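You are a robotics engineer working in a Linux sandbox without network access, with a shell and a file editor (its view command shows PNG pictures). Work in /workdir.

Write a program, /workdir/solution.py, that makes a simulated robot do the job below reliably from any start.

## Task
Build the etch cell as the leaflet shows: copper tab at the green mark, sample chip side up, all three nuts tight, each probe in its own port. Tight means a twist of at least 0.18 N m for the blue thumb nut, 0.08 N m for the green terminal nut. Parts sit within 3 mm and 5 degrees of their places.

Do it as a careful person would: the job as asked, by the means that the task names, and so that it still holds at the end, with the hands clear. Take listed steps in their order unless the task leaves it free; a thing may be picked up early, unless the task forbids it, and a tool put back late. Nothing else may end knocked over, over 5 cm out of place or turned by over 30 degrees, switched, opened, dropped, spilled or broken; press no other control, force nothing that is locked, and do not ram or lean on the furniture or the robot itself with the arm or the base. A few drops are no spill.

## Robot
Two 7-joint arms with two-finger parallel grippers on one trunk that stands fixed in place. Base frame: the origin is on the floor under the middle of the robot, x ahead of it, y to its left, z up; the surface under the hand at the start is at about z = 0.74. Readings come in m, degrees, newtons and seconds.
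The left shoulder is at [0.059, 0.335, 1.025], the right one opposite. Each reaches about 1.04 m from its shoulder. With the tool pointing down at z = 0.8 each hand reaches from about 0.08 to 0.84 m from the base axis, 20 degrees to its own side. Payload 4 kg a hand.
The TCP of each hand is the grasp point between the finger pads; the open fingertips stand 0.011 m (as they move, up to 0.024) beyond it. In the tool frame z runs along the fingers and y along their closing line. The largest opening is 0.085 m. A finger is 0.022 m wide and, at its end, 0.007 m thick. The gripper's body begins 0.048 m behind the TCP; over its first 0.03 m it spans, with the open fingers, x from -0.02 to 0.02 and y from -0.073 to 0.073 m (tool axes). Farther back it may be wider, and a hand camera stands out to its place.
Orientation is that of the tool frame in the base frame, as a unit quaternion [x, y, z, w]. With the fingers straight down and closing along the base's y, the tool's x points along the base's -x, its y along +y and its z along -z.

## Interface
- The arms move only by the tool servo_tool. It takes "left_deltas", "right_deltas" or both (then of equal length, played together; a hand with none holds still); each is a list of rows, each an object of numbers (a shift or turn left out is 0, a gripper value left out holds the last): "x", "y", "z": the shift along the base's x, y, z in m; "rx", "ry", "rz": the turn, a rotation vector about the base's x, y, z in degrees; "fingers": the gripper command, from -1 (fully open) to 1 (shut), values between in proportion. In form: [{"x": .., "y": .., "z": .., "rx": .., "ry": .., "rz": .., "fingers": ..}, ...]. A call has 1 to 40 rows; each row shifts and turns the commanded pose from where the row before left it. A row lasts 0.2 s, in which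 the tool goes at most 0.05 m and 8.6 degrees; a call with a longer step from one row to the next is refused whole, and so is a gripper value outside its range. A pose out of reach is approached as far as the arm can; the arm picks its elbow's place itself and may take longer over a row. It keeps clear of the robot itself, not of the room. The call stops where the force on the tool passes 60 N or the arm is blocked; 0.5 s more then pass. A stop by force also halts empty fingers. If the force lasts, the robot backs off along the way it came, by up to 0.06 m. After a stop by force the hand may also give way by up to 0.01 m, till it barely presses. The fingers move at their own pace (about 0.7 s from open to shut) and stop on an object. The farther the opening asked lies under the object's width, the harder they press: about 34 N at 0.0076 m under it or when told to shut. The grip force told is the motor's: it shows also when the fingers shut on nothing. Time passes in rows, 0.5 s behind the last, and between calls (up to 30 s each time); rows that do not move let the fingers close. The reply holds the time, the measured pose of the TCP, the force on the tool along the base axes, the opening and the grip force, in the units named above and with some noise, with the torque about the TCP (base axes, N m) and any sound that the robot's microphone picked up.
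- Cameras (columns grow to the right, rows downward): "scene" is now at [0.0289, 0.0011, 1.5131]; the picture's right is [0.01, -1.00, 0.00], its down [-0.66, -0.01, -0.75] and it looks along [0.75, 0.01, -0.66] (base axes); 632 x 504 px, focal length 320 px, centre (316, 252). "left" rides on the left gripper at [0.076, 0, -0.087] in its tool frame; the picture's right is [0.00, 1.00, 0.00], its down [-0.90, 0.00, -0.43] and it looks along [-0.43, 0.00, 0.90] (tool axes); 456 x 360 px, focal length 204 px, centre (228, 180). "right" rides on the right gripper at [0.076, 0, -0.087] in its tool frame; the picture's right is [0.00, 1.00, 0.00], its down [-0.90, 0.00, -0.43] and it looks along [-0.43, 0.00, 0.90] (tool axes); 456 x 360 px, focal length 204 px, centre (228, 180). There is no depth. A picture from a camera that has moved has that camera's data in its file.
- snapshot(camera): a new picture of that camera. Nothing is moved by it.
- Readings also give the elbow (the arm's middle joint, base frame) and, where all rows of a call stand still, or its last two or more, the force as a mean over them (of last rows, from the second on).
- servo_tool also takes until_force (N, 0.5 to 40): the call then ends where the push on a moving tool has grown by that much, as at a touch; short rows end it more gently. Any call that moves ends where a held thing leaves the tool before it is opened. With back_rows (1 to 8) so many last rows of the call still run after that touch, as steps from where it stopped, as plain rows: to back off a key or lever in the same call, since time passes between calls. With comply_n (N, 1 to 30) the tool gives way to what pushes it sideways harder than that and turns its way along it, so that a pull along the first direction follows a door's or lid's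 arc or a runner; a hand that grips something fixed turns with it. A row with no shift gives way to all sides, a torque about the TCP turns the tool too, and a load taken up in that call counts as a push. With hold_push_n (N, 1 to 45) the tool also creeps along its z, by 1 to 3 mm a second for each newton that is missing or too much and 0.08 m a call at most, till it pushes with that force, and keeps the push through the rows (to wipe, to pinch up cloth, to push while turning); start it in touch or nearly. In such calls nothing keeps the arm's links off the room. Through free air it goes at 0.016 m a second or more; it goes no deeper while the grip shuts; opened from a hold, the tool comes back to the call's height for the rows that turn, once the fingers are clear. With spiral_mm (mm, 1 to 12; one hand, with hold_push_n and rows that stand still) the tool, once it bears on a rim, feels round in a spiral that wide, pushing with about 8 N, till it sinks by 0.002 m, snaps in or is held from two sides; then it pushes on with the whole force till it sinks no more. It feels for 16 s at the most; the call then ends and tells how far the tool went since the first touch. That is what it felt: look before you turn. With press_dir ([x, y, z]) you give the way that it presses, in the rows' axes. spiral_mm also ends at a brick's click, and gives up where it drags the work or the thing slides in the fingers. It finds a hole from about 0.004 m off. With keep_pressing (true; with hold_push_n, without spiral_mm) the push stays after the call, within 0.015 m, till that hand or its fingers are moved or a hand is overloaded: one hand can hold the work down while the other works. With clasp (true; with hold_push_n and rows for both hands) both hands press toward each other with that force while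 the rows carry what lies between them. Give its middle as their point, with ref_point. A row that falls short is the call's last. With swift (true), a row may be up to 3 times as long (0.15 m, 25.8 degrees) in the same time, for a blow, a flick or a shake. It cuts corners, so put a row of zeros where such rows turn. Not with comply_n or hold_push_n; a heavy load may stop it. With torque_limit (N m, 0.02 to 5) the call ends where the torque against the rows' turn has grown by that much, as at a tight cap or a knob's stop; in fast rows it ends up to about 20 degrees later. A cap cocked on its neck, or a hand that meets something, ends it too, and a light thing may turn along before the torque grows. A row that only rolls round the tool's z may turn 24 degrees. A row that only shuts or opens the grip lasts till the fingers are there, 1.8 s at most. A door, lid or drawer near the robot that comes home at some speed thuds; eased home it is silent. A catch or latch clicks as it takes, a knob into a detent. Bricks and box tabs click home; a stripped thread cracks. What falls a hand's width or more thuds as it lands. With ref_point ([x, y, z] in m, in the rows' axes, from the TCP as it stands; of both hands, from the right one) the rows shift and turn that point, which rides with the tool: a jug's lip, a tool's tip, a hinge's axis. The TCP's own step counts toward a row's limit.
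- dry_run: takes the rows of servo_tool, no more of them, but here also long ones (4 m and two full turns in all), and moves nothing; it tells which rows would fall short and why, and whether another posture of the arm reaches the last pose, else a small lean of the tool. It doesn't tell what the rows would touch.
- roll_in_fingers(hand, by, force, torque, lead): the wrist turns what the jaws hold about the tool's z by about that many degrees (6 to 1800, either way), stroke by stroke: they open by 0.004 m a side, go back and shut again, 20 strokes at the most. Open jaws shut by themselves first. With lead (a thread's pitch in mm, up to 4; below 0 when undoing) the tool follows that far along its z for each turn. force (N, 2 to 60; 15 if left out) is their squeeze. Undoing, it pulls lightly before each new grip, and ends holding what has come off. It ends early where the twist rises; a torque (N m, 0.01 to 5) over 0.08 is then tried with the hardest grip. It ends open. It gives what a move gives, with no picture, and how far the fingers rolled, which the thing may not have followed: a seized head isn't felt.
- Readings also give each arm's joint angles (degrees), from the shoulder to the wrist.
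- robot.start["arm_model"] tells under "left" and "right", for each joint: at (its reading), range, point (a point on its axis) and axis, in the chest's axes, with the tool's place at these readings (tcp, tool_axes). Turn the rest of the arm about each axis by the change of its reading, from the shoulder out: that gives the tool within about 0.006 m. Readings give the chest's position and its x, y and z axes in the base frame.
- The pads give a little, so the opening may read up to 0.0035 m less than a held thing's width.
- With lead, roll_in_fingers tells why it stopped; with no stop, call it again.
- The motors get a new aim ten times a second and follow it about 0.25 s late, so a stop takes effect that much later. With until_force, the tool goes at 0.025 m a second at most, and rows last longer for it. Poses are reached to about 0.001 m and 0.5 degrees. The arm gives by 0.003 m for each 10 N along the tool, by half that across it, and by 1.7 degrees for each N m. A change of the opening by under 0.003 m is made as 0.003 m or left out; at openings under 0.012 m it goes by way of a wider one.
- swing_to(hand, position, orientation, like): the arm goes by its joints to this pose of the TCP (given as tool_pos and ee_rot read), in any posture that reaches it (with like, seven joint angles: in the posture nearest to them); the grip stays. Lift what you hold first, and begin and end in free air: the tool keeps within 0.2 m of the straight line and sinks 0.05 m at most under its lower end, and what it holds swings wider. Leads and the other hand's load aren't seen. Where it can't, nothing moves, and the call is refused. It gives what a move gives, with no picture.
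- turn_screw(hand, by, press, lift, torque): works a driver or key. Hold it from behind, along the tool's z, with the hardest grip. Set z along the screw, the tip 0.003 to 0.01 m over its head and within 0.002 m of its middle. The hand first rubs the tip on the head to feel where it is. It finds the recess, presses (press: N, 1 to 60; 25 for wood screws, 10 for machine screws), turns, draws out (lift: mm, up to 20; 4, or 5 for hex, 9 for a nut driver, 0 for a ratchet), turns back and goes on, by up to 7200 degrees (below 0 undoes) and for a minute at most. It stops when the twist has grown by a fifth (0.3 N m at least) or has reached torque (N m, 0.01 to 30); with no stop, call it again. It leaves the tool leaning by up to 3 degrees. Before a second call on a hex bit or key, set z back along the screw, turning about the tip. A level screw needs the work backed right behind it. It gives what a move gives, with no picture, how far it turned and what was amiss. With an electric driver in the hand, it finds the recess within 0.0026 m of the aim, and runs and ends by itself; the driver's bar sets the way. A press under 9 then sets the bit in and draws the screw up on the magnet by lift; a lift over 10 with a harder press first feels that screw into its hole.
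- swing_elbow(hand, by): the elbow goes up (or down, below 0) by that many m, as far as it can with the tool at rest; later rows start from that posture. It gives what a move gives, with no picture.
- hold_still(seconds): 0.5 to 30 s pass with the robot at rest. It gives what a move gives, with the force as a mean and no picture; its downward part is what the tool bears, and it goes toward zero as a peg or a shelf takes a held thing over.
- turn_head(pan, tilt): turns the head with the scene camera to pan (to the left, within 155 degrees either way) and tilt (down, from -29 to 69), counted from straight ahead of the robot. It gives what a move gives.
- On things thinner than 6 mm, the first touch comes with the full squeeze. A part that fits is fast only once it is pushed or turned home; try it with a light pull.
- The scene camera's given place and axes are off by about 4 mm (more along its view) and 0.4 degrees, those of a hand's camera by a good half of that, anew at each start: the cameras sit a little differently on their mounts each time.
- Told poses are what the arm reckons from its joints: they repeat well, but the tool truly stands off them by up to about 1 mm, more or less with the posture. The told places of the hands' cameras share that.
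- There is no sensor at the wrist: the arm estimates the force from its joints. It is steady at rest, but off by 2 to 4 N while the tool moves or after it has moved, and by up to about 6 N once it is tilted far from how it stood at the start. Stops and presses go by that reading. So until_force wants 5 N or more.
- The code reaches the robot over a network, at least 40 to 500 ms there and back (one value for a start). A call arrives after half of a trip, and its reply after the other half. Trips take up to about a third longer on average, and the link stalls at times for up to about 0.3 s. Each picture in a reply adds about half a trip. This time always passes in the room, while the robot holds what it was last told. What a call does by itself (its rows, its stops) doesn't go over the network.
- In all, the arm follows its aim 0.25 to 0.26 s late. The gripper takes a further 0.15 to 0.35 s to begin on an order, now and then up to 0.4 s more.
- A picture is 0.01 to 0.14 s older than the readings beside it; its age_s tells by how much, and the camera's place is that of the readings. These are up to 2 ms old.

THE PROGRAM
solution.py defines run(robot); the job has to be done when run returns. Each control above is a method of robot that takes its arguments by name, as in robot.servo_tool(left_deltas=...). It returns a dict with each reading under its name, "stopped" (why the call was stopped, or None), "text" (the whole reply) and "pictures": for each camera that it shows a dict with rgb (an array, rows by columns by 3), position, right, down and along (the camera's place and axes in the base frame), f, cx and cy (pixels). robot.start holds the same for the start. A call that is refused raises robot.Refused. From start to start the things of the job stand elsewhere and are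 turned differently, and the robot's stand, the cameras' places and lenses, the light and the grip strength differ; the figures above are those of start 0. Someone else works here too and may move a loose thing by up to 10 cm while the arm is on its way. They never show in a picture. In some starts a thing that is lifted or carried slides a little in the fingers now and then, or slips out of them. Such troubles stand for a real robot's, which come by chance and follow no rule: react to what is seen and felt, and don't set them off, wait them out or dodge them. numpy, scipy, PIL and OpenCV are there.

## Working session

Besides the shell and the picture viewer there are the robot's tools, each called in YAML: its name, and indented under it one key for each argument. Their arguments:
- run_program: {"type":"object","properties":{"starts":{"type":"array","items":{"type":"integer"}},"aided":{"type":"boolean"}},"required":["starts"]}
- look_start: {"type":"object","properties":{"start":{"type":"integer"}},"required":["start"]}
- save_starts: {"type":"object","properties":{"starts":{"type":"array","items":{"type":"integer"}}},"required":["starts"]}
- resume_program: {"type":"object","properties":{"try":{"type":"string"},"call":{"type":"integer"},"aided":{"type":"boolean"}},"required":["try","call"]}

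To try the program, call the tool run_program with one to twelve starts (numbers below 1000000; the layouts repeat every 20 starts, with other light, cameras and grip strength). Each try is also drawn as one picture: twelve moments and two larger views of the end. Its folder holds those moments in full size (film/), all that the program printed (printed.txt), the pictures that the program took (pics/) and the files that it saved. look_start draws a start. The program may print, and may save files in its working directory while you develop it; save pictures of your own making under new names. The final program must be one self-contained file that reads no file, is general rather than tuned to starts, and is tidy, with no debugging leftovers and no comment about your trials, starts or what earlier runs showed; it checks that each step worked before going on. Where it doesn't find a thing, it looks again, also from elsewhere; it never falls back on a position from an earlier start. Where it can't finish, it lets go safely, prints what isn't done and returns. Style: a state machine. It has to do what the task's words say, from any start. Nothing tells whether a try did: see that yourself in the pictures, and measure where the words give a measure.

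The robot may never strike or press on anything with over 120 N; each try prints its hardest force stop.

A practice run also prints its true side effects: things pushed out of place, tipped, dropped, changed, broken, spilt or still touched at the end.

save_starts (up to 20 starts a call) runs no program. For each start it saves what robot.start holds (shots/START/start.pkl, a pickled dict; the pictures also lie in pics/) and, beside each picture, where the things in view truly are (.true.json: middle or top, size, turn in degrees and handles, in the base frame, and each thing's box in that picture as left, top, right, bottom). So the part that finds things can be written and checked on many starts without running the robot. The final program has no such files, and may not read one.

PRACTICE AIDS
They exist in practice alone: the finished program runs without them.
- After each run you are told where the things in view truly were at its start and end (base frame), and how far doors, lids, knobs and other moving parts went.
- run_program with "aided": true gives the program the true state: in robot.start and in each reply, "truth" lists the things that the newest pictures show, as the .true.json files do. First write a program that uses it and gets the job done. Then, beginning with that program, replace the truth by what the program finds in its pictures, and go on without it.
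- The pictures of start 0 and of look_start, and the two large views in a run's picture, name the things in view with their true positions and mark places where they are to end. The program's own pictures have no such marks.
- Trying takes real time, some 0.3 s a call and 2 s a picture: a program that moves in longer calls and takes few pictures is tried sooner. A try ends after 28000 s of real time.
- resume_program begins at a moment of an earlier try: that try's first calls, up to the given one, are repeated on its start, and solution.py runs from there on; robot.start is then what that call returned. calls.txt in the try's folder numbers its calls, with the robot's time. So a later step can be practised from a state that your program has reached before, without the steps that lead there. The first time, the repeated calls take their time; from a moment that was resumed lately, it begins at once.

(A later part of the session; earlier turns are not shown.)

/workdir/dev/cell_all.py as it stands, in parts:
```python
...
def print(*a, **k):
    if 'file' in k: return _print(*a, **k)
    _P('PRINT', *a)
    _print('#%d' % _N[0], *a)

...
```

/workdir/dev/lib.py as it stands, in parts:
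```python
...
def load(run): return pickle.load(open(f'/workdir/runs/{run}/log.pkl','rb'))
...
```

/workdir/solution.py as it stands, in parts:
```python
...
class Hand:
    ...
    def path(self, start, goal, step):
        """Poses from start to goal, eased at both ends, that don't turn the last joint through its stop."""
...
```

```bash
cd /workdir && tail -5 runs/053_start1312/calls.txt | cut -c1-200; ls runs/053_start1312; python3 dev/fp.py 053_start1312 0 100000 | tail -110
```

```text
1173 2554.5 s snapshot
1174 2558.5 s servo_tool
1175 2559.6 s hold_still
1176 2559.7 s snapshot
1177 2564.6 s swing_to
calls.txt
film
film.png
pics
printed.txt
solution.py
765 315_right.json [549.0, -245.0, 879.0] z-axis [0.0, 0.0, -1.0] tilt 0 camyaw 25
771 318_right.json [538.0, -239.0, 880.0] z-axis [-0.0, 0.0, -1.0] tilt 1 camyaw 105
774 324_right.json [539.0, -250.0, 804.0] z-axis [0.08, 0.02, -1.0] tilt 5 camyaw 15
777 330_right.json [538.0, -250.0, 827.0] z-axis [0.08, 0.03, -1.0] tilt 5 camyaw 15
780 334_right.json [654.0, 49.0, 880.0] z-axis [-0.0, 0.09, -1.0] tilt 5 camyaw 90
788 338_right.json [654.0, 48.0, 848.0] z-axis [-0.0, 0.09, -1.0] tilt 5 camyaw 90
791 341_right.json [654.0, 48.0, 835.0] z-axis [-0.0, 0.09, -1.0] tilt 5 camyaw 90
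795 350_right.json [658.0, 55.0, 895.0] z-axis [0.03, 0.02, -1.0] tilt 2 camyaw 48
798 353_right.json [648.0, 56.0, 894.0] z-axis [0.01, 0.01, -1.0] tilt 1 camyaw 128
802 358_right.json [680.0, -428.0, 880.0] z-axis [0.0, 0.0, -1.0] tilt 0 camyaw 6
805 361_right.json [671.0, -419.0, 880.0] z-axis [0.0, 0.0, -1.0] tilt 0 camyaw 86
808 366_right.json [670.0, -434.0, 795.0] z-axis [0.0, 0.0, -1.0] tilt 0 camyaw 90
811 372_right.json [670.0, -434.0, 818.0] z-axis [0.0, 0.0, -1.0] tilt 0 camyaw 90
815 375_right.json [666.0, -127.0, 879.0] z-axis [0.0, 0.0, -1.0] tilt 0 camyaw 90
818 379_right.json [667.0, -126.0, 847.0] z-axis [0.0, 0.0, -1.0] tilt 0 camyaw 90
821 382_right.json [666.0, -126.0, 834.0] z-axis [0.0, 0.0, -1.0] tilt 0 camyaw 90
824 391_right.json [675.0, -116.0, 894.0] z-axis [-0.0, 0.0, -1.0] tilt 1 camyaw 34
829 394_right.json [662.0, -112.0, 894.0] z-axis [-0.0, 0.0, -1.0] tilt 0 camyaw 114
832 399_right.json [516.0, -333.0, 880.0] z-axis [0.0, 0.0, -1.0] tilt 0 camyaw 15
835 402_right.json [506.0, -326.0, 880.0] z-axis [-0.0, 0.0, -1.0] tilt 0 camyaw 95
838 407_right.json [505.0, -336.0, 807.0] z-axis [-0.0, 0.01, -1.0] tilt 0 camyaw 75
843 413_right.json [506.0, -337.0, 829.0] z-axis [-0.0, 0.01, -1.0] tilt 0 camyaw 75
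846 416_right.json [490.0, -1.0, 792.0] z-axis [-0.0, 0.0, -1.0] tilt 0 camyaw 109
849 427_left.json [498.0, -5.0, 881.0] z-axis [-0.0, -0.0, -1.0] tilt 0 camyaw -33
852 430_left.json [487.0, -9.0, 881.0] z-axis [0.0, 0.0, -1.0] tilt 0 camyaw -112
857 435_left.json [490.0, 2.0, 800.0] z-axis [-0.0, 0.0, -1.0] tilt 0 camyaw -105
860 441_left.json [490.0, 2.0, 823.0] z-axis [-0.0, 0.0, -1.0] tilt 0 camyaw -105
863 445_left.json [655.0, 53.0, 880.0] z-axis [-0.01, -0.0, -1.0] tilt 1 camyaw -90
866 448_left.json [654.0, 53.0, 852.0] z-axis [0.0, -0.0, -1.0] tilt 1 camyaw -90
871 451_left.json [654.0, 53.0, 839.0] z-axis [0.0, -0.0, -1.0] tilt 1 camyaw -90
874 478_left.json [663.0, 49.0, 907.0] z-axis [-0.0, 0.0, -1.0] tilt 0 camyaw -21
878 482_left.json [652.0, 43.0, 907.0] z-axis [0.0, 0.0, -1.0] tilt 0 camyaw -101
881 487_right.json [493.0, -424.0, 879.0] z-axis [-0.0, 0.0, -1.0] tilt 0 camyaw 3
884 490_right.json [484.0, -415.0, 879.0] z-axis [0.0, -0.0, -1.0] tilt 0 camyaw 83
887 495_right.json [478.0, -425.0, 799.0] z-axis [0.23, 0.01, -0.97] tilt 14 camyaw 46
892 501_right.json [478.0, -425.0, 822.0] z-axis [0.23, 0.01, -0.97] tilt 13 camyaw 46
895 504_right.json [487.0, 0.0, 791.0] z-axis [0.13, -0.11, -0.98] tilt 10 camyaw 139
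898 514_right.json [498.0, 4.0, 879.0] z-axis [0.0, 0.0, -1.0] tilt 0 camyaw 33
901 517_right.json [486.0, 7.0, 879.0] z-axis [0.0, 0.01, -1.0] tilt 0 camyaw 113
906 522_right.json [488.0, 0.0, 799.0] z-axis [-0.0, 0.0, -1.0] tilt 1 camyaw 105
909 528_right.json [488.0, -0.0, 821.0] z-axis [-0.0, 0.0, -1.0] tilt 1 camyaw 105
912 532_right.json [666.0, -119.0, 879.0] z-axis [0.0, 0.0, -1.0] tilt 1 camyaw 90
915 535_right.json [666.0, -121.0, 851.0] z-axis [0.0, 0.01, -1.0] tilt 1 camyaw 90
920 538_right.json [667.0, -121.0, 838.0] z-axis [0.0, 0.0, -1.0] tilt 0 camyaw 90
923 565_right.json [676.0, -119.0, 907.0] z-axis [0.0, 0.01, -1.0] tilt 1 camyaw 14
926 568_right.json [665.0, -112.0, 907.0] z-axis [0.0, 0.0, -1.0] tilt 0 camyaw 94
929 573_left.json [471.0, 336.0, 881.0] z-axis [-0.0, -0.0, -1.0] tilt 0 camyaw -14
934 577_left.json [461.0, 329.0, 881.0] z-axis [0.0, 0.0, -1.0] tilt 0 camyaw -95
937 583_right.json [446.0, 335.0, 797.0] z-axis [0.7, 0.11, -0.71] tilt 45 camyaw -171
940 589_right.json [448.0, 335.0, 820.0] z-axis [0.7, 0.11, -0.71] tilt 45 camyaw -171
943 593_right.json [487.0, -14.0, 791.0] z-axis [0.12, 0.62, -0.78] tilt 39 camyaw 79
947 602_right.json [498.0, 4.0, 880.0] z-axis [0.0, 0.01, -1.0] tilt 0 camyaw 33
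950 605_right.json [486.0, 7.0, 880.0] z-axis [0.0, 0.01, -1.0] tilt 0 camyaw 112
953 610_right.json [490.0, -3.0, 799.0] z-axis [-0.0, 0.0, -1.0] tilt 0 camyaw 105
956 617_right.json [490.0, -3.0, 822.0] z-axis [-0.0, 0.0, -1.0] tilt 0 camyaw 105
961 620_right.json [603.0, -39.0, 880.0] z-axis [-0.0, 0.0, -1.0] tilt 1 camyaw 180
964 623_right.json [605.0, -40.0, 814.0] z-axis [0.0, 0.0, -1.0] tilt 0 camyaw 180
967 626_right.json [605.0, -40.0, 800.0] z-axis [0.0, 0.0, -1.0] tilt 0 camyaw 180
970 810_right.json [614.0, -35.0, 880.0] z-axis [0.0, 0.0, -1.0] tilt 0 camyaw 23
975 813_right.json [603.0, -29.0, 880.0] z-axis [-0.0, 0.01, -1.0] tilt 1 camyaw 103
978 817_right.json [604.0, -230.0, 880.0] z-axis [0.0, 0.0, -1.0] tilt 0 camyaw 26
981 820_right.json [592.0, -224.0, 880.0] z-axis [0.0, 0.0, -1.0] tilt 0 camyaw 106
984 825_right.json [594.0, -233.0, 806.0] z-axis [-0.0, 0.0, -1.0] tilt 0 camyaw 90
989 831_right.json [595.0, -234.0, 828.0] z-axis [-0.0, 0.0, -1.0] tilt 0 camyaw 90
992 834_right.json [661.0, -36.0, 881.0] z-axis [-0.0, 0.01, -1.0] tilt 0 camyaw 94
995 837_right.json [661.0, -36.0, 867.0] z-axis [-0.0, 0.01, -1.0] tilt 1 camyaw 94
998 840_right.json [661.0, -35.0, 857.0] z-axis [-0.0, 0.01, -1.0] tilt 1 camyaw 94
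1002 848_right.json [668.0, -28.0, 937.0] z-axis [0.0, 0.0, -1.0] tilt 0 camyaw 41
1005 851_right.json [655.0, -27.0, 936.0] z-axis [0.0, 0.01, -1.0] tilt 0 camyaw 121
1010 855_right.json [766.0, -226.0, 905.0] z-axis [0.05, 0.01, -1.0] tilt 3 camyaw 24
1016 858_right.json [758.0, -219.0, 904.0] z-axis [0.02, 0.01, -1.0] tilt 2 camyaw 103
1019 862_right.json [660.0, -35.0, 899.0] z-axis [0.0, 0.0, -1.0] tilt 0 camyaw 176
1022 865_right.json [660.0, -35.0, 899.0] z-axis [-0.0, -0.0, -1.0] tilt 0 camyaw 107
1025 869_right.json [659.0, -35.0, 899.0] z-axis [0.0, 0.0, -1.0] tilt 0 camyaw 37
1034 872_right.json [660.0, -35.0, 900.0] z-axis [0.0, 0.0, -1.0] tilt 0 camyaw -33
1037 876_right.json [540.0, -41.0, 949.0] z-axis [0.0, -0.0, -1.0] tilt 0 camyaw -29
1041 879_right.json [639.0, -191.0, 949.0] z-axis [-0.0, 0.0, -1.0] tilt 0 camyaw -46
1044 882_right.json [540.0, -331.0, 948.0] z-axis [-0.0, 0.0, -1.0] tilt 1 camyaw -59
1049 885_right.json [639.0, -451.0, 949.0] z-axis [0.0, -0.0, -1.0] tilt 0 camyaw -71
1055 890_left.json [540.0, 40.0, 948.0] z-axis [-0.0, 0.0, -1.0] tilt 1 camyaw 28
1058 893_left.json [640.0, 189.0, 948.0] z-axis [0.0, 0.0, -1.0] tilt 0 camyaw 46
1061 896_left.json [540.0, 330.0, 949.0] z-axis [0.0, 0.0, -1.0] tilt 0 camyaw 59
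1064 899_left.json [640.0, 450.0, 949.0] z-axis [0.0, 0.0, -1.0] tilt 0 camyaw 71
1073 904_left.json [660.0, -33.0, 899.0] z-axis [0.0, 0.01, -1.0] tilt 0 camyaw 179
1076 907_left.json [660.0, -33.0, 899.0] z-axis [-0.0, 0.01, -1.0] tilt 0 camyaw -112
1080 910_left.json [660.0, -33.0, 899.0] z-axis [0.0, 0.0, -1.0] tilt 0 camyaw -42
1083 913_left.json [660.0, -33.0, 898.0] z-axis [0.0, 0.0, -1.0] tilt 0 camyaw 28
1088 918_left.json [660.0, -34.0, 899.0] z-axis [-0.0, -0.0, -1.0] tilt 0 camyaw 179
1094 921_left.json [660.0, -33.0, 899.0] z-axis [-0.0, 0.0, -1.0] tilt 1 camyaw -112
1097 925_left.json [660.0, -33.0, 899.0] z-axis [0.0, 0.0, -1.0] tilt 0 camyaw -42
1100 928_left.json [660.0, -33.0, 899.0] z-axis [-0.0, 0.0, -1.0] tilt 0 camyaw 28
1103 933_right.json [735.0, -221.0, 941.0] z-axis [0.0, 0.01, -1.0] tilt 0 camyaw 24
1106 936_right.json [724.0, -216.0, 941.0] z-axis [0.0, -0.0, -1.0] tilt 0 camyaw 104
1109 940_right.json [660.0, -34.0, 899.0] z-axis [0.0, 0.0, -1.0] tilt 0 camyaw 177
1112 943_right.json [660.0, -35.0, 900.0] z-axis [-0.0, 0.0, -1.0] tilt 0 camyaw 107
1121 946_right.json [660.0, -35.0, 899.0] z-axis [0.0, 0.01, -1.0] tilt 0 camyaw 37
1124 949_right.json [660.0, -34.0, 899.0] z-axis [0.0, 0.0, -1.0] tilt 0 camyaw -34
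1128 954_right.json [410.0, -41.0, 949.0] z-axis [-0.0, 0.0, -1.0] tilt 0 camyaw 180
1131 957_right.json [510.0, -192.0, 948.0] z-axis [-0.0, 0.01, -1.0] tilt 1 camyaw 158
1136 960_right.json [409.0, -331.0, 949.0] z-axis [-0.0, 0.0, -1.0] tilt 0 camyaw 141
1142 963_right.json [510.0, -452.0, 948.0] z-axis [-0.0, 0.0, -1.0] tilt 0 camyaw 126
1145 968_left.json [411.0, 40.0, 949.0] z-axis [0.0, 0.0, -1.0] tilt 0 camyaw 180
1148 971_left.json [511.0, 190.0, 949.0] z-axis [0.0, 0.01, -1.0] tilt 1 camyaw -158
1151 974_left.json [411.0, 329.0, 949.0] z-axis [0.0, 0.0, -1.0] tilt 1 camyaw -141
1154 977_left.json [511.0, 451.0, 949.0] z-axis [-0.0, 0.0, -1.0] tilt 0 camyaw -126
1157 982_left.json [660.0, -34.0, 899.0] z-axis [0.0, 0.0, -1.0] tilt 0 camyaw 178
1166 985_left.json [660.0, -34.0, 899.0] z-axis [-0.0, 0.0, -1.0] tilt 0 camyaw -112
1169 989_left.json [660.0, -33.0, 899.0] z-axis [-0.01, 0.0, -1.0] tilt 0 camyaw -42
1173 992_left.json [660.0, -33.0, 899.0] z-axis [-0.0, 0.0, -1.0] tilt 1 camyaw 28
1176 997_left.json [660.0, -34.0, 899.0] z-axis [-0.0, -0.0, -1.0] tilt 0 camyaw 178
```

```bash
cd /workdir && cat > dev/fq.py <<'EOF'
import sys,glob,json,os,numpy as np,cv2
run='/workdir/runs/053_start1312'
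fs=sorted(glob.glob(run+'/pics/*.json'),key=lambda f:int(os.path.basename(f).split('_')[0]))
Rc=np.array([[0,1,0],[-.9,0,-.43],[-.43,0,.9]]).T; u,_,vt=np.linalg.svd(Rc); Rc=u@vt
ims=[]
for f in fs:
    n=int(os.path.basename(f).split('_')[0])
    if n<845: continue
    j=json.load(open(f)); R=np.array([j['right'],j['down'],j['along']]).T@Rc.T
    p=1000*np.array(j['position'])-R@np.array([76,0,-87.])
    near=np.hypot(p[0]-760,p[1]+225)<80
    if n>=995 or near: print(os.path.basename(f),np.round(p).tolist(),'camyaw %.0f'%np.degrees(np.arctan2(R[1,0],R[0,0])))
    if near and len(ims)<9:
        im=cv2.rotate(cv2.imread(f[:-4]+'png'),cv2.ROTATE_180); cv2.putText(im,str(n),(4,18),0,.6,(0,0,255),2); ims.append(im)
while len(ims)%3: ims.append(np.zeros_like(ims[0]))
cv2.imwrite('/workdir/pics/a.png',np.vstack([np.hstack(ims[i:i+3]) for i in range(0,len(ims),3)]))
EOF
python3 dev/fq.py; sed -n 2120,2200p solution.py
```

```text
855_right.json [766.0, -226.0, 905.0] camyaw 24
858_right.json [758.0, -219.0, 904.0] camyaw 103
933_right.json [735.0, -221.0, 941.0] camyaw 24
936_right.json [724.0, -216.0, 941.0] camyaw 104
997_left.json [660.0, -34.0, 899.0] camyaw 178
1000_left.json [660.0, -33.0, 899.0] camyaw -112
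1003_left.json [660.0, -33.0, 899.0] camyaw -42
1006_left.json [660.0, -33.0, 899.0] camyaw 28
1010_left.json [540.0, 39.0, 949.0] camyaw -122
1013_left.json [640.0, 190.0, 950.0] camyaw -104
1016_left.json [540.0, 330.0, 949.0] camyaw -91
1019_left.json [640.0, 450.0, 949.0] camyaw -79
1024_right.json [540.0, -42.0, 949.0] camyaw 121
1027_right.json [640.0, -192.0, 949.0] camyaw 104
1030_right.json [540.0, -331.0, 949.0] camyaw 90
1033_right.json [640.0, -452.0, 949.0] camyaw 79
1038_left.json [541.0, 40.0, 949.0] camyaw -122
1041_left.json [640.0, 190.0, 949.0] camyaw -104
1044_left.json [541.0, 330.0, 949.0] camyaw -91
1047_left.json [640.0, 450.0, 949.0] camyaw -79
1052_right.json [540.0, -42.0, 948.0] camyaw 121
1055_right.json [640.0, -191.0, 949.0] camyaw 104
1058_right.json [539.0, -332.0, 949.0] camyaw 91
1061_right.json [640.0, -451.0, 949.0] camyaw 79
1066_right.json [768.0, -274.0, 906.0] camyaw 0
1069_right.json [761.0, -264.0, 906.0] camyaw 80
1074_right.json [761.0, -273.0, 853.0] camyaw 30
1080_right.json [761.0, -275.0, 875.0] camyaw 30
1083_right.json [664.0, -70.0, 930.0] camyaw 90
1086_right.json [663.0, -70.0, 922.0] camyaw 90
1089_right.json [663.0, -70.0, 909.0] camyaw 90
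1098_right.json [673.0, -66.0, 956.0] camyaw 19
1101_right.json [662.0, -59.0, 957.0] camyaw 99
1105_right.json [765.0, -359.0, 921.0] camyaw 13
1108_right.json [758.0, -353.0, 921.0] camyaw 93
1113_right.json [764.0, -361.0, 853.0] camyaw 15
1119_right.json [764.0, -361.0, 876.0] camyaw 15
1122_right.json [661.0, -44.0, 962.0] camyaw 90
1125_right.json [661.0, -44.0, 923.0] camyaw 90
1128_right.json [661.0, -44.0, 910.0] camyaw 90
1137_right.json [669.0, -40.0, 957.0] camyaw 41
1140_right.json [656.0, -39.0, 957.0] camyaw 120
1145_right.json [764.0, -226.0, 921.0] camyaw 23
1148_right.json [754.0, -220.0, 920.0] camyaw 103
1153_right.json [763.0, -228.0, 854.0] camyaw 45
1159_right.json [763.0, -229.0, 876.0] camyaw 45
1162_right.json [661.0, -23.0, 962.0] camyaw 90
1165_right.json [660.0, -23.0, 923.0] camyaw 90
1168_right.json [659.0, -23.0, 922.0] camyaw 90
1171_right.json [659.0, -22.0, 920.0] camyaw 90
1174_right.json [659.0, -22.0, 919.0] camyaw 90
1177_right.json [659.0, -22.0, 910.0] camyaw 90
1186_right.json [666.0, -18.0, 956.0] camyaw 43
1189_right.json [655.0, -16.0, 957.0] camyaw 122
1193_right.json [766.0, -315.0, 921.0] camyaw 16
1196_right.json [759.0, -308.0, 921.0] camyaw 96
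1201_right.json [764.0, -316.0, 854.0] camyaw 45
1207_right.json [764.0, -316.0, 876.0] camyaw 45
1210_right.json [659.0, 1.0, 962.0] camyaw 90
1213_right.json [658.0, 2.0, 924.0] camyaw 90
1216_right.json [658.0, 2.0, 922.0] camyaw 90
1219_right.json [658.0, 1.0, 921.0] camyaw 90
1222_right.json [658.0, 2.0, 910.0] camyaw 90
1231_right.json [662.0, 5.0, 957.0] camyaw 44
1234_right.json [652.0, 7.0, 957.0] camyaw 124
1239_right.json [668.0, -29.0, 957.0] camyaw 42
1242_right.json [656.0, -27.0, 957.0] camyaw 121
            for hand in self.hands:
                hand.park()
        for hand in self.hands:
            views += self.sweep(hand)
            found = world.find_base(views)
            if found and not hand.calibrated:
                self.calibrate_hand()
        self.sweeps += 1
        if not found:
            raise Trouble("the base was not seen")
        for hand in self.hands:
            if not hand.calibrated:
                self.use(hand)
                self.calibrate_hand()
        for view in views:
            view.balance()
        world.find_all(views)
        self.outdated = False
        return State.NEXT_STEP

    def next_step(self):
        step = next((step for step in STEPS if step not in self.done), None)
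        if step is None:
            return State.INSPECT
        self.step, seat = step, self.world.seat(step)
        loose = [thing for thing in self.world.parts if thing.kind.name == step.kind.name and thing not in self.done.values()]
        self.thing = min(loose, key=lambda thing: np.inf if thing.pose is None else apart(thing.pose, seat))
        return State.LOCATE

    def locate(self):
        """Looks at the part from two sides, close by."""
        step, thing, world = self.step, self.thing, self.world
        if thing.pose is None:
            return State.SEARCH
        point, seat = middle_of(thing.kind, thing.pose), world.seat(step)
        self.use(min(self.hands, key=lambda hand: (max(norm((point - hand.shoulder)[:2]), 690), norm(seat[:3, 3] - hand.shoulder))))
        self.look_at(point, 125 if isinstance(thing.kind, Slab) else 100)
        if apart(thing.pose, seat) < 25:
            self.sight_cell(self.views[-1], self.views)
            if step.thread and world.sight_on_stud(step, thing, self.views):
                return State.TIGHTEN
            if not step.thread and self.seated(step, thing, self.views):
                return State.SQUARE_UP if step.kind is CHIP else State.NEXT_STEP
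        thing.seated = False
        fit = world.fit(thing, thing.pose, self.views)
        if not believed(thing.kind, fit):
            world.refuted.append(replace(thing))
            return State.SEARCH
        thing.pose = fit.pose
        if step.kind is LID:
            thing.kind = lid_side(thing.pose, self.views)
        if step.thread and norm((middle_of(thing.kind, thing.pose) - world.seat(step)[:3, 3])[:2]) < 10:
            return State.TIGHTEN        # so near to the stud, it can only be on it
        return State.CHOOSE

    def search(self):
        """Looks for the part in the newest pictures, then round the cell, then all over the table."""
        print(f"{self.step.kind.name}: looking for it")
        self.count_detour()
        if self.views and self.world.find(self.thing, self.views):
            return State.LOCATE
        views = self.circle_cell()
        if self.world.find(self.thing, views):
            return State.LOCATE
        self.sweeps += 1
        for hand in sorted(self.hands, key=lambda hand: hand is not self.hand):
            views += self.sweep(hand, nearer=130 * (self.sweeps % 2))
            if self.world.find(self.thing, views):
                return State.LOCATE
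        raise Trouble("it is nowhere to be seen")

    def choose(self):
        upright_probe = self.thing.kind in PROBES and tilt_of(self.thing.pose) < 45
        if (self.fumbles < 2 or upright_probe) and self.plan_move():
            return State.PICK
        if upright_probe:
            raise Trouble("no way was found to take it")
        return State.DRAG

    def drag(self):
        """Draws a part that the fingers can't get round into the open, under their tips."""
```

View /workdir/pics/a.png

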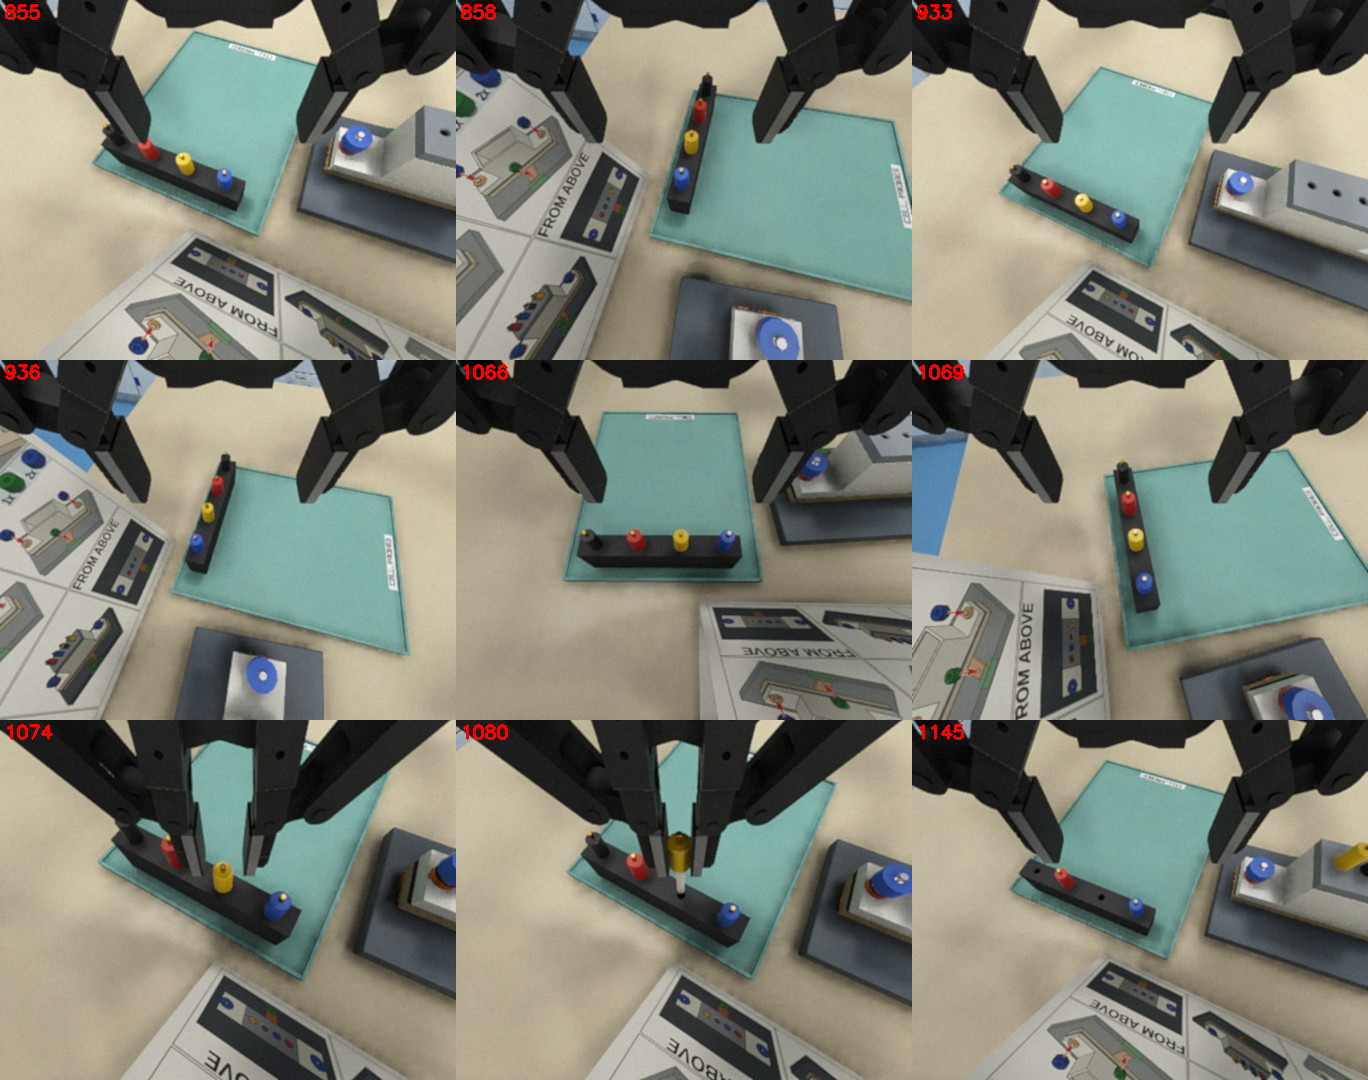

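```bash
cd /workdir && grep -n -E "^class |^def |^    def " solution.py | sed -n 1,220p | tr '\n' ';' | cut -c1-9000; echo; ls dev src
```

```text
26:def frame(shift=(0, 0, 0), turn=(0, 0, 0)):;34:def level(position, yaw=0.0):;38:def shifted(pose, by):;42:def raised(pose, by):;46:def at_height(pose, z):;50:def turned(pose, turn, about):;55:def carry(pose, points):;59:def turn_between(start, end):;63:def between(start, end, share):;68:def turn_onto(start, end):;76:def bearing(vector):;80:def heading(angle):;84:def yaw_of(pose):;88:def tilt_of(pose):;92:def apart(first, second):;97:def circle(radius, z, count=24):;107:class Colour:;113:    def match(self, hsv):;125:    def paled(self, share):;129:    def bleached(self):;135:class Box:;143:    def corners(self):;147:    def outline(self, footed=True):;152:class Outline:;161:class Slab:;171:    def width(self):;175:    def height(self):;179:    def hull(self):;184:class Round:;192:    def width(self):;196:    def height(self):;200:    def low(self):;204:    def high(self):;208:    def middle(self):;212:    def boxes(self):;216:    def hull(self):;220:    def drums_toward(self, z):;225:def middle_of(kind, pose):;229:def underside(kind, pose):;240:def plate(name, colour, width, thickness, window):;246:def tray(name, fittings):;252:def probe(name, colour):;308:class Thing:;315:class Thread:;323:class Step:;335:def on_studs(kind, x, z, play=1.1, thread=None):;363:def tool_pose(position, yaw, tilt=0.0):;368:def fingertip(opening):;373:def finger_solids(opening):;382:def gripper_hulls(opening):;390:def hand_points(opening):;410:def to_hsv(rgb):;414:def sample(image, pixels):;419:class View:;422:    def __init__(self, picture, tcp, mount, gains, opening):;438:    def balance(self):;442:    def camera(self, mount=None):;447:    def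 eye(self):;450:    def project(self, points, mount=None):;454:    def on_plane(self, pixel, z):;458:    def scale(self, point):;462:    def shows(self, pixels):;465:    def colours(self, points):;471:    def mask(self, colour):;476:    def trace(self, pixels, normals, span, colour=None, inset=0.0):;498:def solve(residuals, start, centre, sigma, rounds=3, trust=1.0):;515:class Fit:;520:def best_of(fits):;529:def edge_samples(kind):;543:def hidden(eye, points, thing, margin):;557:def screened(eye, points, things, margin):;562:def image_normals(view, points, outward, along):;571:class Edges:;580:    def misses(self, pose, mount=None):;584:def slab_edges(kind, pose, view, span, others=()):;604:def filled_in(corners, spacing):;610:def round_edges(kind, pose, view, span, others=()):;635:def face_points(kind):;641:def face_match(kind, pose, views, others=()):;655:def surface_match(kind, hsv):;665:def fit_edges(kind, guess, views, sigma, spans=WIDE, others=(), axes=None, known=False):;673:    def pose_at(v):;690:def fit_slab(kind, guess, views, others):;701:def lid_side(pose, views):;709:def top_view(kind, views, z, xs, ys):;725:def slab_candidates(kind, views, z, count=4):;737:    def mean_over(image, points, yaw):;762:def in_workspace(point):;770:def patches(view, colour):;776:def cover(pixels, corners, swell, blur):;785:class Window:;788:    def __init__(self, kind, pose, view, blur, others):;822:    def misses(self, pose, swell):;834:    def explained(self, pose, swell):;840:def grown(mask, by):;844:def round_match(kind, pose, views):;852:def nudged(kind, pose, by):;857:def fit_round(kind, guess, views, sigma, others=()):;872:class Patch:;875:    def __init__(self, kind, pose, view, blur):;886:    def misses(self, pose, swell):;903:def fit_patch(kind, guess, views, sigma):;920:def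 centred_at(kind, point, tilt=0.0, way=0.0):;925:def pin_contrast(pose, views):;927:    def warmth(view, points):;934:def confirmed(kind, fit, views):;942:def fit_standing(kind, point, views, others):;952:def probe_likeness(kind, view, middles, ways):;956:    def colours(alongs, sides):;970:def spot_lying_probe(kind, point, view, views):;982:def fit_lying_probe(kind, point, views, others):;993:def fit_fallen(kind, point, views):;1002:def chip_right_way_round(pose, views):;1013:def shows_chip(pose, views):;1018:def chip_turn(pose, views):;1020:    def yellowness(turn):;1033:def fit_any_way_up(kind, point, views, others=()):;1042:def round_candidates(kind, views, z):;1061:def hidden_share(eye, point, others):;1066:def nearest_views(views, point, others):;1078:def pad_edges(view, span):;1095:def calibrate(views, base):;1116:def white_balance(views, base):;1128:class Trouble(Exception):;1132:class Cornered(Trouble):;1136:class Link:;1139:    def __init__(self, robot):;1143:    def call(self, control, **arguments):;1159:def rows_between(poses):;1165:def straight(start, end, step, turn):;1171:def fingers_row(opening):;1175:class Hand:;1176:    def __init__(self, link, name):;1188:    def reading(self, what):;1192:    def pose(self):;1197:    def opening(self):;1200:    def holds(self, width):;1203:    def look(self):;1211:    def arm(self, pose):;1215:    def attitude(self, pose):;1223:    def upright(self, position, roll=90.0):;1226:    def within_reach(self, pose):;1232:    def facing(self, point, distance, roll):;1238:    def path(self, start, goal, step):;1250:    def can_follow(self, poses):;1260:    def origin(self):;1267:    def follow(self, route, **options):;1277:    def move(self, *goals, step=45.0):;1287:    def travel(self, goal, height, step=45.0):;1293:    def feel(self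, goal, step, force=7.0):;1297:    def drag(self, shift=(0, 0, 0), turn=0.0):;1303:    def set_fingers(self, opening):;1306:    def stroke(self, start, by, width, thread):;1313:    def screw(self, by, thread):;1324:    def spiral(self):;1329:    def swing(self, pose):;1338:    def unwind(self):;1342:    def park(self):;1359:def room_among(things, points, padding=0.0):;1383:def hand_room(things, tool, width, gap=FINGER_GAP):;1388:def part_room(things, kind, pose):;1396:class Plan:;1405:class Target:;1413:def stances(hand, poses, grip, lift):;1429:def grip_band(kind):;1436:def grips(kind, target):;1448:def deepest(kind, pose, grip, lowest_tips):;1455:def overlap(kind, grip):;1464:def roomiest(options, grip, kind, things, gap=FINGER_GAP):;1479:def plan_moves(thing, target, hands, obstacles, gap=FINGER_GAP):;1510:def drag_shifts(thing, obstacles, length, enough):;1512:    def merit(shift):;1519:def plan_drags(thing, shifts, hands, obstacles):;1541:def spun(pose):;1546:def tipping(kind, flat, lean):;1552:def free_spot(base, obstacles, radius):;1554:    def merit(spot):;1569:def believed(kind, fit, expected=False):;1580:def inside(point, thing):;1586:class World:;1587:    def __init__(self):;1593:    def things(self, but=None):;1598:    def screens(self, but=None):;1602:    def top(self, but=None):;1605:    def host(self, step):;1608:    def seat(self, step, like=None):;1617:    def move_base(self, pose):;1625:    def find_base(self, views):;1640:    def find_trays(self, views):;1650:    def find_all(self, views):;1662:    def slots(self):;1667:    def find(self, thing, views):;1678:    def find_slab(self, thing, views):;1691:    def doubts(self, kind, pose):;1695:    def find_in_slots(self, thing, views):;1699:    def accept(self, thing, fits):;1704:    def plausible(self, kind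, fit):;1708:    def taken(self, kind, pose):;1715:    def fit(self, thing, guess, views):;1730:    def fit_in_slot(self, thing, slot, views):;1736:    def rested(kind, pose):;1749:    def sight_cell(self, view, carried=(), doubt=3.0):;1758:    def sight_host(self, step, view, carried):;1767:    def fit_in_seat(self, step, thing, views, height=0.0):;1777:    def sight_on_stud(self, step, thing, views):;1784:    def sight_seated(self, step, thing, views):;1800:class State(Enum):;1826:class Job:;1827:    def __init__(self, robot):;1850:    def run(self):;1854:    def advance(self):;1866:    def use(self, hand):;1876:    def clear_height(self, grip=None):;1883:    def rise(self):;1887:    def look_from(self, pose):;1891:    def look_at(self, point, distance):;1901:    def sweep(self, hand, nearer=0):;1908:    def circle_cell(self):;1915:    def calibrate_hand(self):;1925:    def sight_cell(self, view, views=()):;

dev:
bl.pkl
bp.py
bp2.py
build.sh
bx.py
cal.pkl
cell_all.py
cfg.json
chips.pkl
cols.py
core.py
crop.py
crop2.py
drops.py
e10.py
e11.py
e12.py
e13.py
e14.py
e15.py
e6.py
e7.py
e8.py
e9.py
ed.py
fallen.pkl
firstl.py
fp.py
fq.py
geo.py
geo2.py
grip.py
land.py
leaf.py
lg.sh
lib.py
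lp.pkl
lp.py
lp2.py
lp3.py
lp4.py
meas.py
mock.py
mont.py
new_fit.py
ol.py
p1.py
p10.py
p2.py
p3.py
p4.py
p5.py
p6.py
p7.py
p8.py
p9.py
pads.py
refit.py
res.sh
rr.py
scat.py
scr.py
show.py
slabs.py
slides.py
t1.py
t10.py
t11.py
t12.py
t13.py
t14.py
t15.py
t16.py
t17.py
t18.py
t19.py
t2.py
t20.py
t21.py
t22.py
t23.py
t24.py
t25.py
t26.py
t27.py
t28.py
t29.py
t3.py
t30.py
t31.py
t32.py
t33.py
t4.py
t40.py
t41.py
t42.py
t43.py
t44.py
t45.py
t46.py
t5.py
t50.py
t51.py
t52.py
t53.py
t6.py
t7.py
t8.py
t9.py
tail.py
tl.py
tp.py
trk.py
tsurv.py
tv.py
tw.py
wb.pkl
wb.py
wb2.py
wb3.py
zoom.py

src:
a_model.py
b_vision.py
c_arm.py
d_plan.py
e_world.py
f_job.py
```

```bash
cd /workdir && awk '/^class World/{p=1} p{print NR": "$0} /^class Hand/{if(p&&NR>10)exit}' solution.py | sed -n 1,260p
```

```text
1586: class World:
1587:     def __init__(self):
1588:         self.base, self.plate_tray, self.cell_tray = Thing(BASE), Thing(PLATE_TRAY), Thing(CELL_TRAY)
1589:         self.leaflet = Thing(LEAFLET)
1590:         self.parts = [Thing(step.kind) for step in STEPS]
1591:         self.refuted = []       # parts that seemed to be somewhere, but were not found there from close by
1592: 
1593:     def things(self, but=None):
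1594:         """All things whose places are known."""
1595:         things = [self.base, self.plate_tray, self.cell_tray, self.leaflet, *self.parts]
1596:         return [thing for thing in things if thing.pose is not None and thing is not but]
1597: 
1598:     def screens(self, but=None):
1599:         """The things that can hide others."""
1600:         return [thing for thing in self.things(but) if thing.kind is not LEAFLET]
1601: 
1602:     def top(self, but=None):
1603:         return max((carry(thing.pose, thing.kind.hull())[:, 2].max() for thing in self.screens(but)), default=TABLE_Z)
1604: 
1605:     def host(self, step):
1606:         return next(thing for thing in (self.base, *self.parts) if thing.kind.name == step.host.name)
1607: 
1608:     def seat(self, step, like=None):
1609:         """Where the step's part belongs; of the ways round that it may lie, the one nearest to a given pose."""
1610:         seat = self.host(step).pose @ frame(step.seat)
1611:         if like is None:
1612:             return seat
1613:         if isinstance(step.kind, Round):
1614:             return level(seat[:3, 3], yaw_of(like))
1615:         return max((seat @ level((0, 0, 0), turn) for turn in step.kind.turns), key=lambda pose: pose[:3, 0] @ like[:3, 0])
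1616: 
1617:     def move_base(self, pose):
1618:         for thing in self.parts:
1619:             if thing.seated:
1620:                 thing.pose = pose @ inv(self.base.pose) @ thing.pose
1621:         self.base.pose = pose
1622: 
1623:     # Searching pictures
1624: 
1625:     def find_base(self, views):
1626:         """Finds the base anywhere, and tells its ends apart by the green mark. Where it was, it may be partly covered."""
1627:         guesses = [(pose, 0.0) for pose in slab_candidates(BASE, views, TABLE_Z)]
1628:         guesses += [(self.base.pose, 0.1)] * (self.base.pose is not None)
1629:         fits = [Fit(fit.pose, fit.quality + credit) for pose, credit in guesses
1630:                 for fit in [fit_edges(BASE, pose, views, (10, 10, 3, 0, 0, 5))]]
1631:         mark = np.array(list(product(np.linspace(-15, 15, 7), (-72, -70), (20,))))
1632:         for fit in sorted(fits, key=lambda f: -f.quality):
1633:             for pose in (fit.pose, fit.pose @ level((0, 0, 0), 180)):
1634:                 green = np.concatenate([GREEN.match(view.colours(carry(pose, mark))) for view in views])
1635:                 if fit.quality > 0.55 and green.sum() > max(5, 0.3 * len(green)):
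1636:                     self.move_base(pose)
1637:                     return True
1638:         return False
1639: 
1640:     def find_trays(self, views):
1641:         """Finds the trays on either side of the base; their fittings stand at the far end."""
1642:         for pose in reversed(slab_candidates(CELL_TRAY, views, TABLE_Z)):
1643:             tray = self.plate_tray if pose[1, 3] > self.base.pose[1, 3] else self.cell_tray
1644:             fit = fit_edges(tray.kind, pose if pose[0, 1] > 0 else pose @ level((0, 0, 0), 180), views, (10, 10, 0, 0, 0, 5))
1645:             if fit.quality > 0.5:
1646:                 tray.pose = fit.pose
1647:         if self.leaflet.pose is None:       # it stands behind the trays, and stays there if one of them is nudged
1648:             self.leaflet.pose = self.cell_tray.pose
1649: 
1650:     def find_all(self, views):
1651:         """Finds the trays and the loose parts. A probe that wasn't seen is first sought in a free slot of the rack."""
1652:         self.find_trays(views)
1653:         loose = [thing for thing in self.parts if not thing.seated]
1654:         for thing in loose:
1655:             thing.pose = None
1656:         for thing in sorted(loose, key=lambda thing: (isinstance(thing.kind, Round), thing.kind is not BODY)):
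1657:             (self.find_in_slots if thing.kind in PROBES else self.find)(thing, views)
1658:         for thing in loose:
1659:             if thing.kind in PROBES and thing.pose is None:
1660:                 thing.pose = next((slot for slot in self.slots() if not self.taken(thing.kind, slot)), None)
1661: 
1662:     def slots(self):
1663:         """Where a probe may stand: in the rack, or in a port of the lid."""
1664:         rack = [] if self.cell_tray.pose is None else [self.cell_tray.pose @ frame((x, RACK.y, RACK.top - 44)) for x in RACK_X]
1665:         return rack + [self.seat(step) for step in STEPS if step.kind in PROBES and self.host(step).seated]
1666: 
1667:     def find(self, thing, views):
1668:         """Looks for a loose part anywhere in the pictures; returns whether it was found."""
1669:         kind, thing.pose = thing.kind, None
1670:         if isinstance(kind, Slab):
1671:             return self.find_slab(thing, views)
1672:         if kind in PROBES and self.find_in_slots(thing, views):
1673:             return True
1674:         guesses = (centred_at(kind, point) for z in (755, 790, 850) for point in round_candidates(kind, views, z))
1675:         guesses = sorted((guess for guess in guesses if not self.taken(kind, guess)), key=lambda guess: self.doubts(kind, guess))
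1676:         return self.accept(thing, (self.fit(thing, guess, views) for guess in guesses))
1677: 
1678:     def find_slab(self, thing, views):
1679:         """Looks for a slab on the table and the trays first, then higher up on the cell."""
1680:         def merit(fit):
1681:             return fit.quality - 0.1 * self.doubts(thing.kind, fit.pose)
1682: 
1683:         fits = []
1684:         for z in range(12, 100, 20):
1685:             tier = [self.fit(thing, guess, views) for guess in slab_candidates(thing.kind, views, TABLE_Z + z)]
1686:             fits += [fit for fit in tier if self.plausible(thing.kind, fit)]
1687:             if any(merit(fit) > 0.83 for fit in fits):
1688:                 break
1689:         return self.accept(thing, sorted(fits, key=merit, reverse=True))
1690: 
1691:     def doubts(self, kind, pose):
1692:         """How often such a part was sought there in vain."""
1693:         return sum(other.kind is kind and apart(other.pose, pose) < 30 for other in self.refuted)
1694: 
1695:     def find_in_slots(self, thing, views):
1696:         fits = [self.fit_in_slot(thing, slot, views) for slot in self.slots()]
1697:         return self.accept(thing, sorted(fits, key=lambda fit: -fit.quality))
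1698: 
1699:     def accept(self, thing, fits):
1700:         """Gives the thing the pose of the first plausible fit; returns whether there was one."""
1701:         thing.pose = next((fit.pose for fit in fits if self.plausible(thing.kind, fit)), None)
1702:         return thing.pose is not None
1703: 
1704:     def plausible(self, kind, fit):
1705:         afloat = isinstance(kind, Round) and room_among(self.things(), carry(raised(fit.pose, -15), kind.hull())) > 3
1706:         return believed(kind, fit) and in_workspace(fit.pose[:3, 3]) and not afloat and not self.taken(kind, fit.pose)
1707: 
1708:     def taken(self, kind, pose):
1709:         """Whether a part at this pose would be inside something, or where another part of its sort is."""
1710:         point = middle_of(kind, pose)
1711:         return any(inside(point, thing) for thing in self.things() if isinstance(thing.kind, Slab)) or any(
1712:             isinstance(other.kind, type(kind)) and norm(middle_of(other.kind, other.pose) - point) < 11
1713:             for other in self.parts if other.pose is not None)
1714: 
1715:     def fit(self, thing, guess, views):
1716:         """Fits a loose part that is within a centimetre of the guess."""
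1717:         kind, others = thing.kind, self.screens(but=thing)
1718:         if isinstance(kind, Slab):
1719:             fit = best_of(fit_slab(side, guess, views, [other for other in others if other.kind is BODY])
1720:                           for side in (LID_SIDES if kind in LID_SIDES else [kind]))
1721:             return Fit(self.rested(kind, fit.pose), fit.quality)
1722:         point = middle_of(kind, guess)
1723:         for slot in self.slots() if kind in PROBES else ():
1724:             if norm((slot[:3, 3] - point)[:2]) < 40 and believed(kind, fit := self.fit_in_slot(thing, slot, views)):
1725:                 return fit
1726:         views = nearest_views(views, point, others)
1727:         fit = fit_any_way_up(kind, point, views, others) if views else Fit(guess, 0.0)
1728:         return Fit(self.rested(kind, fit.pose), fit.quality)
1729: 
1730:     def fit_in_slot(self, thing, slot, views):
1731:         kind, others = thing.kind, [other for other in self.screens() if other.kind not in PROBES]
1732:         views = nearest_views(views, middle_of(kind, slot), others)
1733:         return confirmed(kind, fit_round(kind, slot, views, (3, 3, 0, 0, 0, 0), others), views)
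1734: 
1735:     @staticmethod
1736:     def rested(kind, pose):
1737:         """The pose, set level on the table, a tray's floor or its rails if it is all but there."""
1738:         axis = pose[:3, 2]
1739:         for way, slack in ((UP, 1.5), (-UP, 8), (heading(bearing(axis)), 12)):
1740:             turn = turn_onto(axis, way)
1741:             if norm(turn) < slack:
1742:                 pose = turned(pose, turn, middle_of(kind, pose))
1743:                 gap = min((TABLE_Z + floor - underside(kind, pose) for floor in (0, TRAY_FLOOR, RAIL_TOP)), key=abs)
1744:                 return raised(pose, gap) if abs(gap) < 3 else pose
1745:         return pose
1746: 
1747:     # Following the cell
1748: 
1749:     def sight_cell(self, view, carried=(), doubt=3.0):
1750:         """Measures the base anew, with what is on it; returns whether it was seen. doubt tells how far it may be off."""
1751:         guess, others = at_height(self.base.pose, TABLE_Z), [*self.screens(but=self.base), *carried]
1752:         fit = best_of(fit_edges(BASE, guess, [view], (doubt, doubt, 0.3, 0, 0, doubt / 3), spans, others, known=True)
1753:                       for spans in (NARROW, WIDE)[:1 + (doubt > 1)])
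1754:         if believed(BASE, fit):
1755:             self.move_base(fit.pose)
1756:         return believed(BASE, fit)
1757: 
1758:     def sight_host(self, step, view, carried):
1759:         """Measures where the part that guides this step lies within its play."""
1760:         host = self.host(step)
1761:         if host is not self.base:
1762:             fit = fit_edges(host.kind, host.pose, [view], (0.4, 0.4, 0, 0, 0, 0.3), NARROW,
1763:                             [*self.screens(but=host), *carried])
1764:             if believed(host.kind, fit):
1765:                 host.pose = fit.pose
1766: 
1767:     def fit_in_seat(self, step, thing, views, height=0.0):
1768:         """The part's fit if it is seen this high over the step's seat; else None."""
1769:         kind, place, others = step.kind, raised(self.seat(step), height), self.screens(but=thing)
1770:         if isinstance(kind, Slab):
1771:             fit = fit_edges(kind, place, views, (1, 1, 3, 1, 2, 1), others=[t for t in others if t.kind in PROBES])
1772:         else:
1773:             fit = fit_edges(FILLED_WINDOW if kind is CHIP else kind, place, views, (1, 1, 3, 3, 3, 0), (4, *NARROW), others)
1774:         there = believed(kind, fit, expected=True) and norm((fit.pose - place)[:3, 3]) < 3 and tilt_of(fit.pose) < 5
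1775:         return fit if there else None
1776: 
1777:     def sight_on_stud(self, step, thing, views):
1778:         """Whether a nut is seen on its stud, screwed down or not."""
1779:         fits = [fit for share in (0, 0.5, 1) if (fit := self.fit_in_seat(step, thing, views, share * step.thread.length))]
1780:         if fits:
1781:             thing.pose = best_of(fits).pose
1782:         return bool(fits)
1783: 
1784:     def sight_seated(self, step, thing, views):
1785:         """Whether the part is seen in the step's seat. If so, it takes on the seat's axes, whichever way round it lies."""
1786:         fit, seat = self.fit_in_seat(step, thing, views), self.seat(step)
1787:         if fit is None or step.kind is CHIP and not shows_chip(seat, views):
1788:             return False
1789:         if step.kind is LID and lid_side(raised(seat, 3), views) is OVERTURNED_LID:
1790:             return False
1791:         thing.kind, thing.seated = step.kind, True
1792:         thing.pose = at_height(level(fit.pose[:3, 3], yaw_of(fit.pose)), seat[2, 3])
1793:         return True
1794: 
1795: 
1796: # ---------------------------------------------------------------------------------------------
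1797: # The job
1798: # ---------------------------------------------------------------------------------------------
1799: 
1800: class State(Enum):
1801:     SURVEY = auto()
1802:     NEXT_STEP = auto()
1803:     LOCATE = auto()
1804:     SEARCH = auto()
1805:     CHOOSE = auto()
1806:     DRAG = auto()
1807:     PICK = auto()
1808:     SET_DOWN = auto()
1809:     ALIGN = auto()
1810:     INSERT = auto()
1811:     TIGHTEN = auto()
1812:     CHECK = auto()
1813:     SQUARE_UP = auto()
1814:     INSPECT = auto()
1815:     RECOVER = auto()
1816:     FINISH = auto()
1817:     DONE = auto()
1818: 
1819: 
1820: SURVEY_PLACES = ((540, 40), (640, 190), (540, 330), (640, 450))     # for the left hand; mirrored for the right
1821: SURVEY_ROLLS = (90, 170, 240, 40)       # each new sweep looks from another side
1822: MOST_TROUBLES = 10                      # in one step
1823: MOST_TWISTS = 8                         # of the sample in its window
1824: 
1825: 
1826: class Job:
1827:     def __init__(self, robot):
1828:         self.link = Link(robot)
1829:         self.hands = [Hand(self.link, name) for name in ("left", "right")]
1830:         self.hand = self.hands[0]
1831:         self.world = World()
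1832:         self.state = State.SURVEY
1833:         self.done = {}          # the part that each finished step has put in place
1834:         self.step = STEPS[0]
1835:         self.thing = None       # the part of the current step
1836:         self.views = []         # the current hand's newest pictures of it
1837:         self.plan = None
1838:         self.to_seat = False    # whether the plan takes the part to its seat, not just to a better place
1839:         self.held = None        # the part's pose in the tool's frame
1840:         self.doubted = None     # where a part last seemed to be gone as the hand came to take it
1841:         self.outdated = True    # whether the whole table has to be looked at anew
1842:         self.troubles, self.detours = Counter(), Counter()      # for each step
1843:         self.cornered = {}      # the hand that last fell short in each step
1844:         self.fumbles = 0        # picks in a row that did not get hold of the part
1845:         self.drags = 0          # since a part was last taken
```

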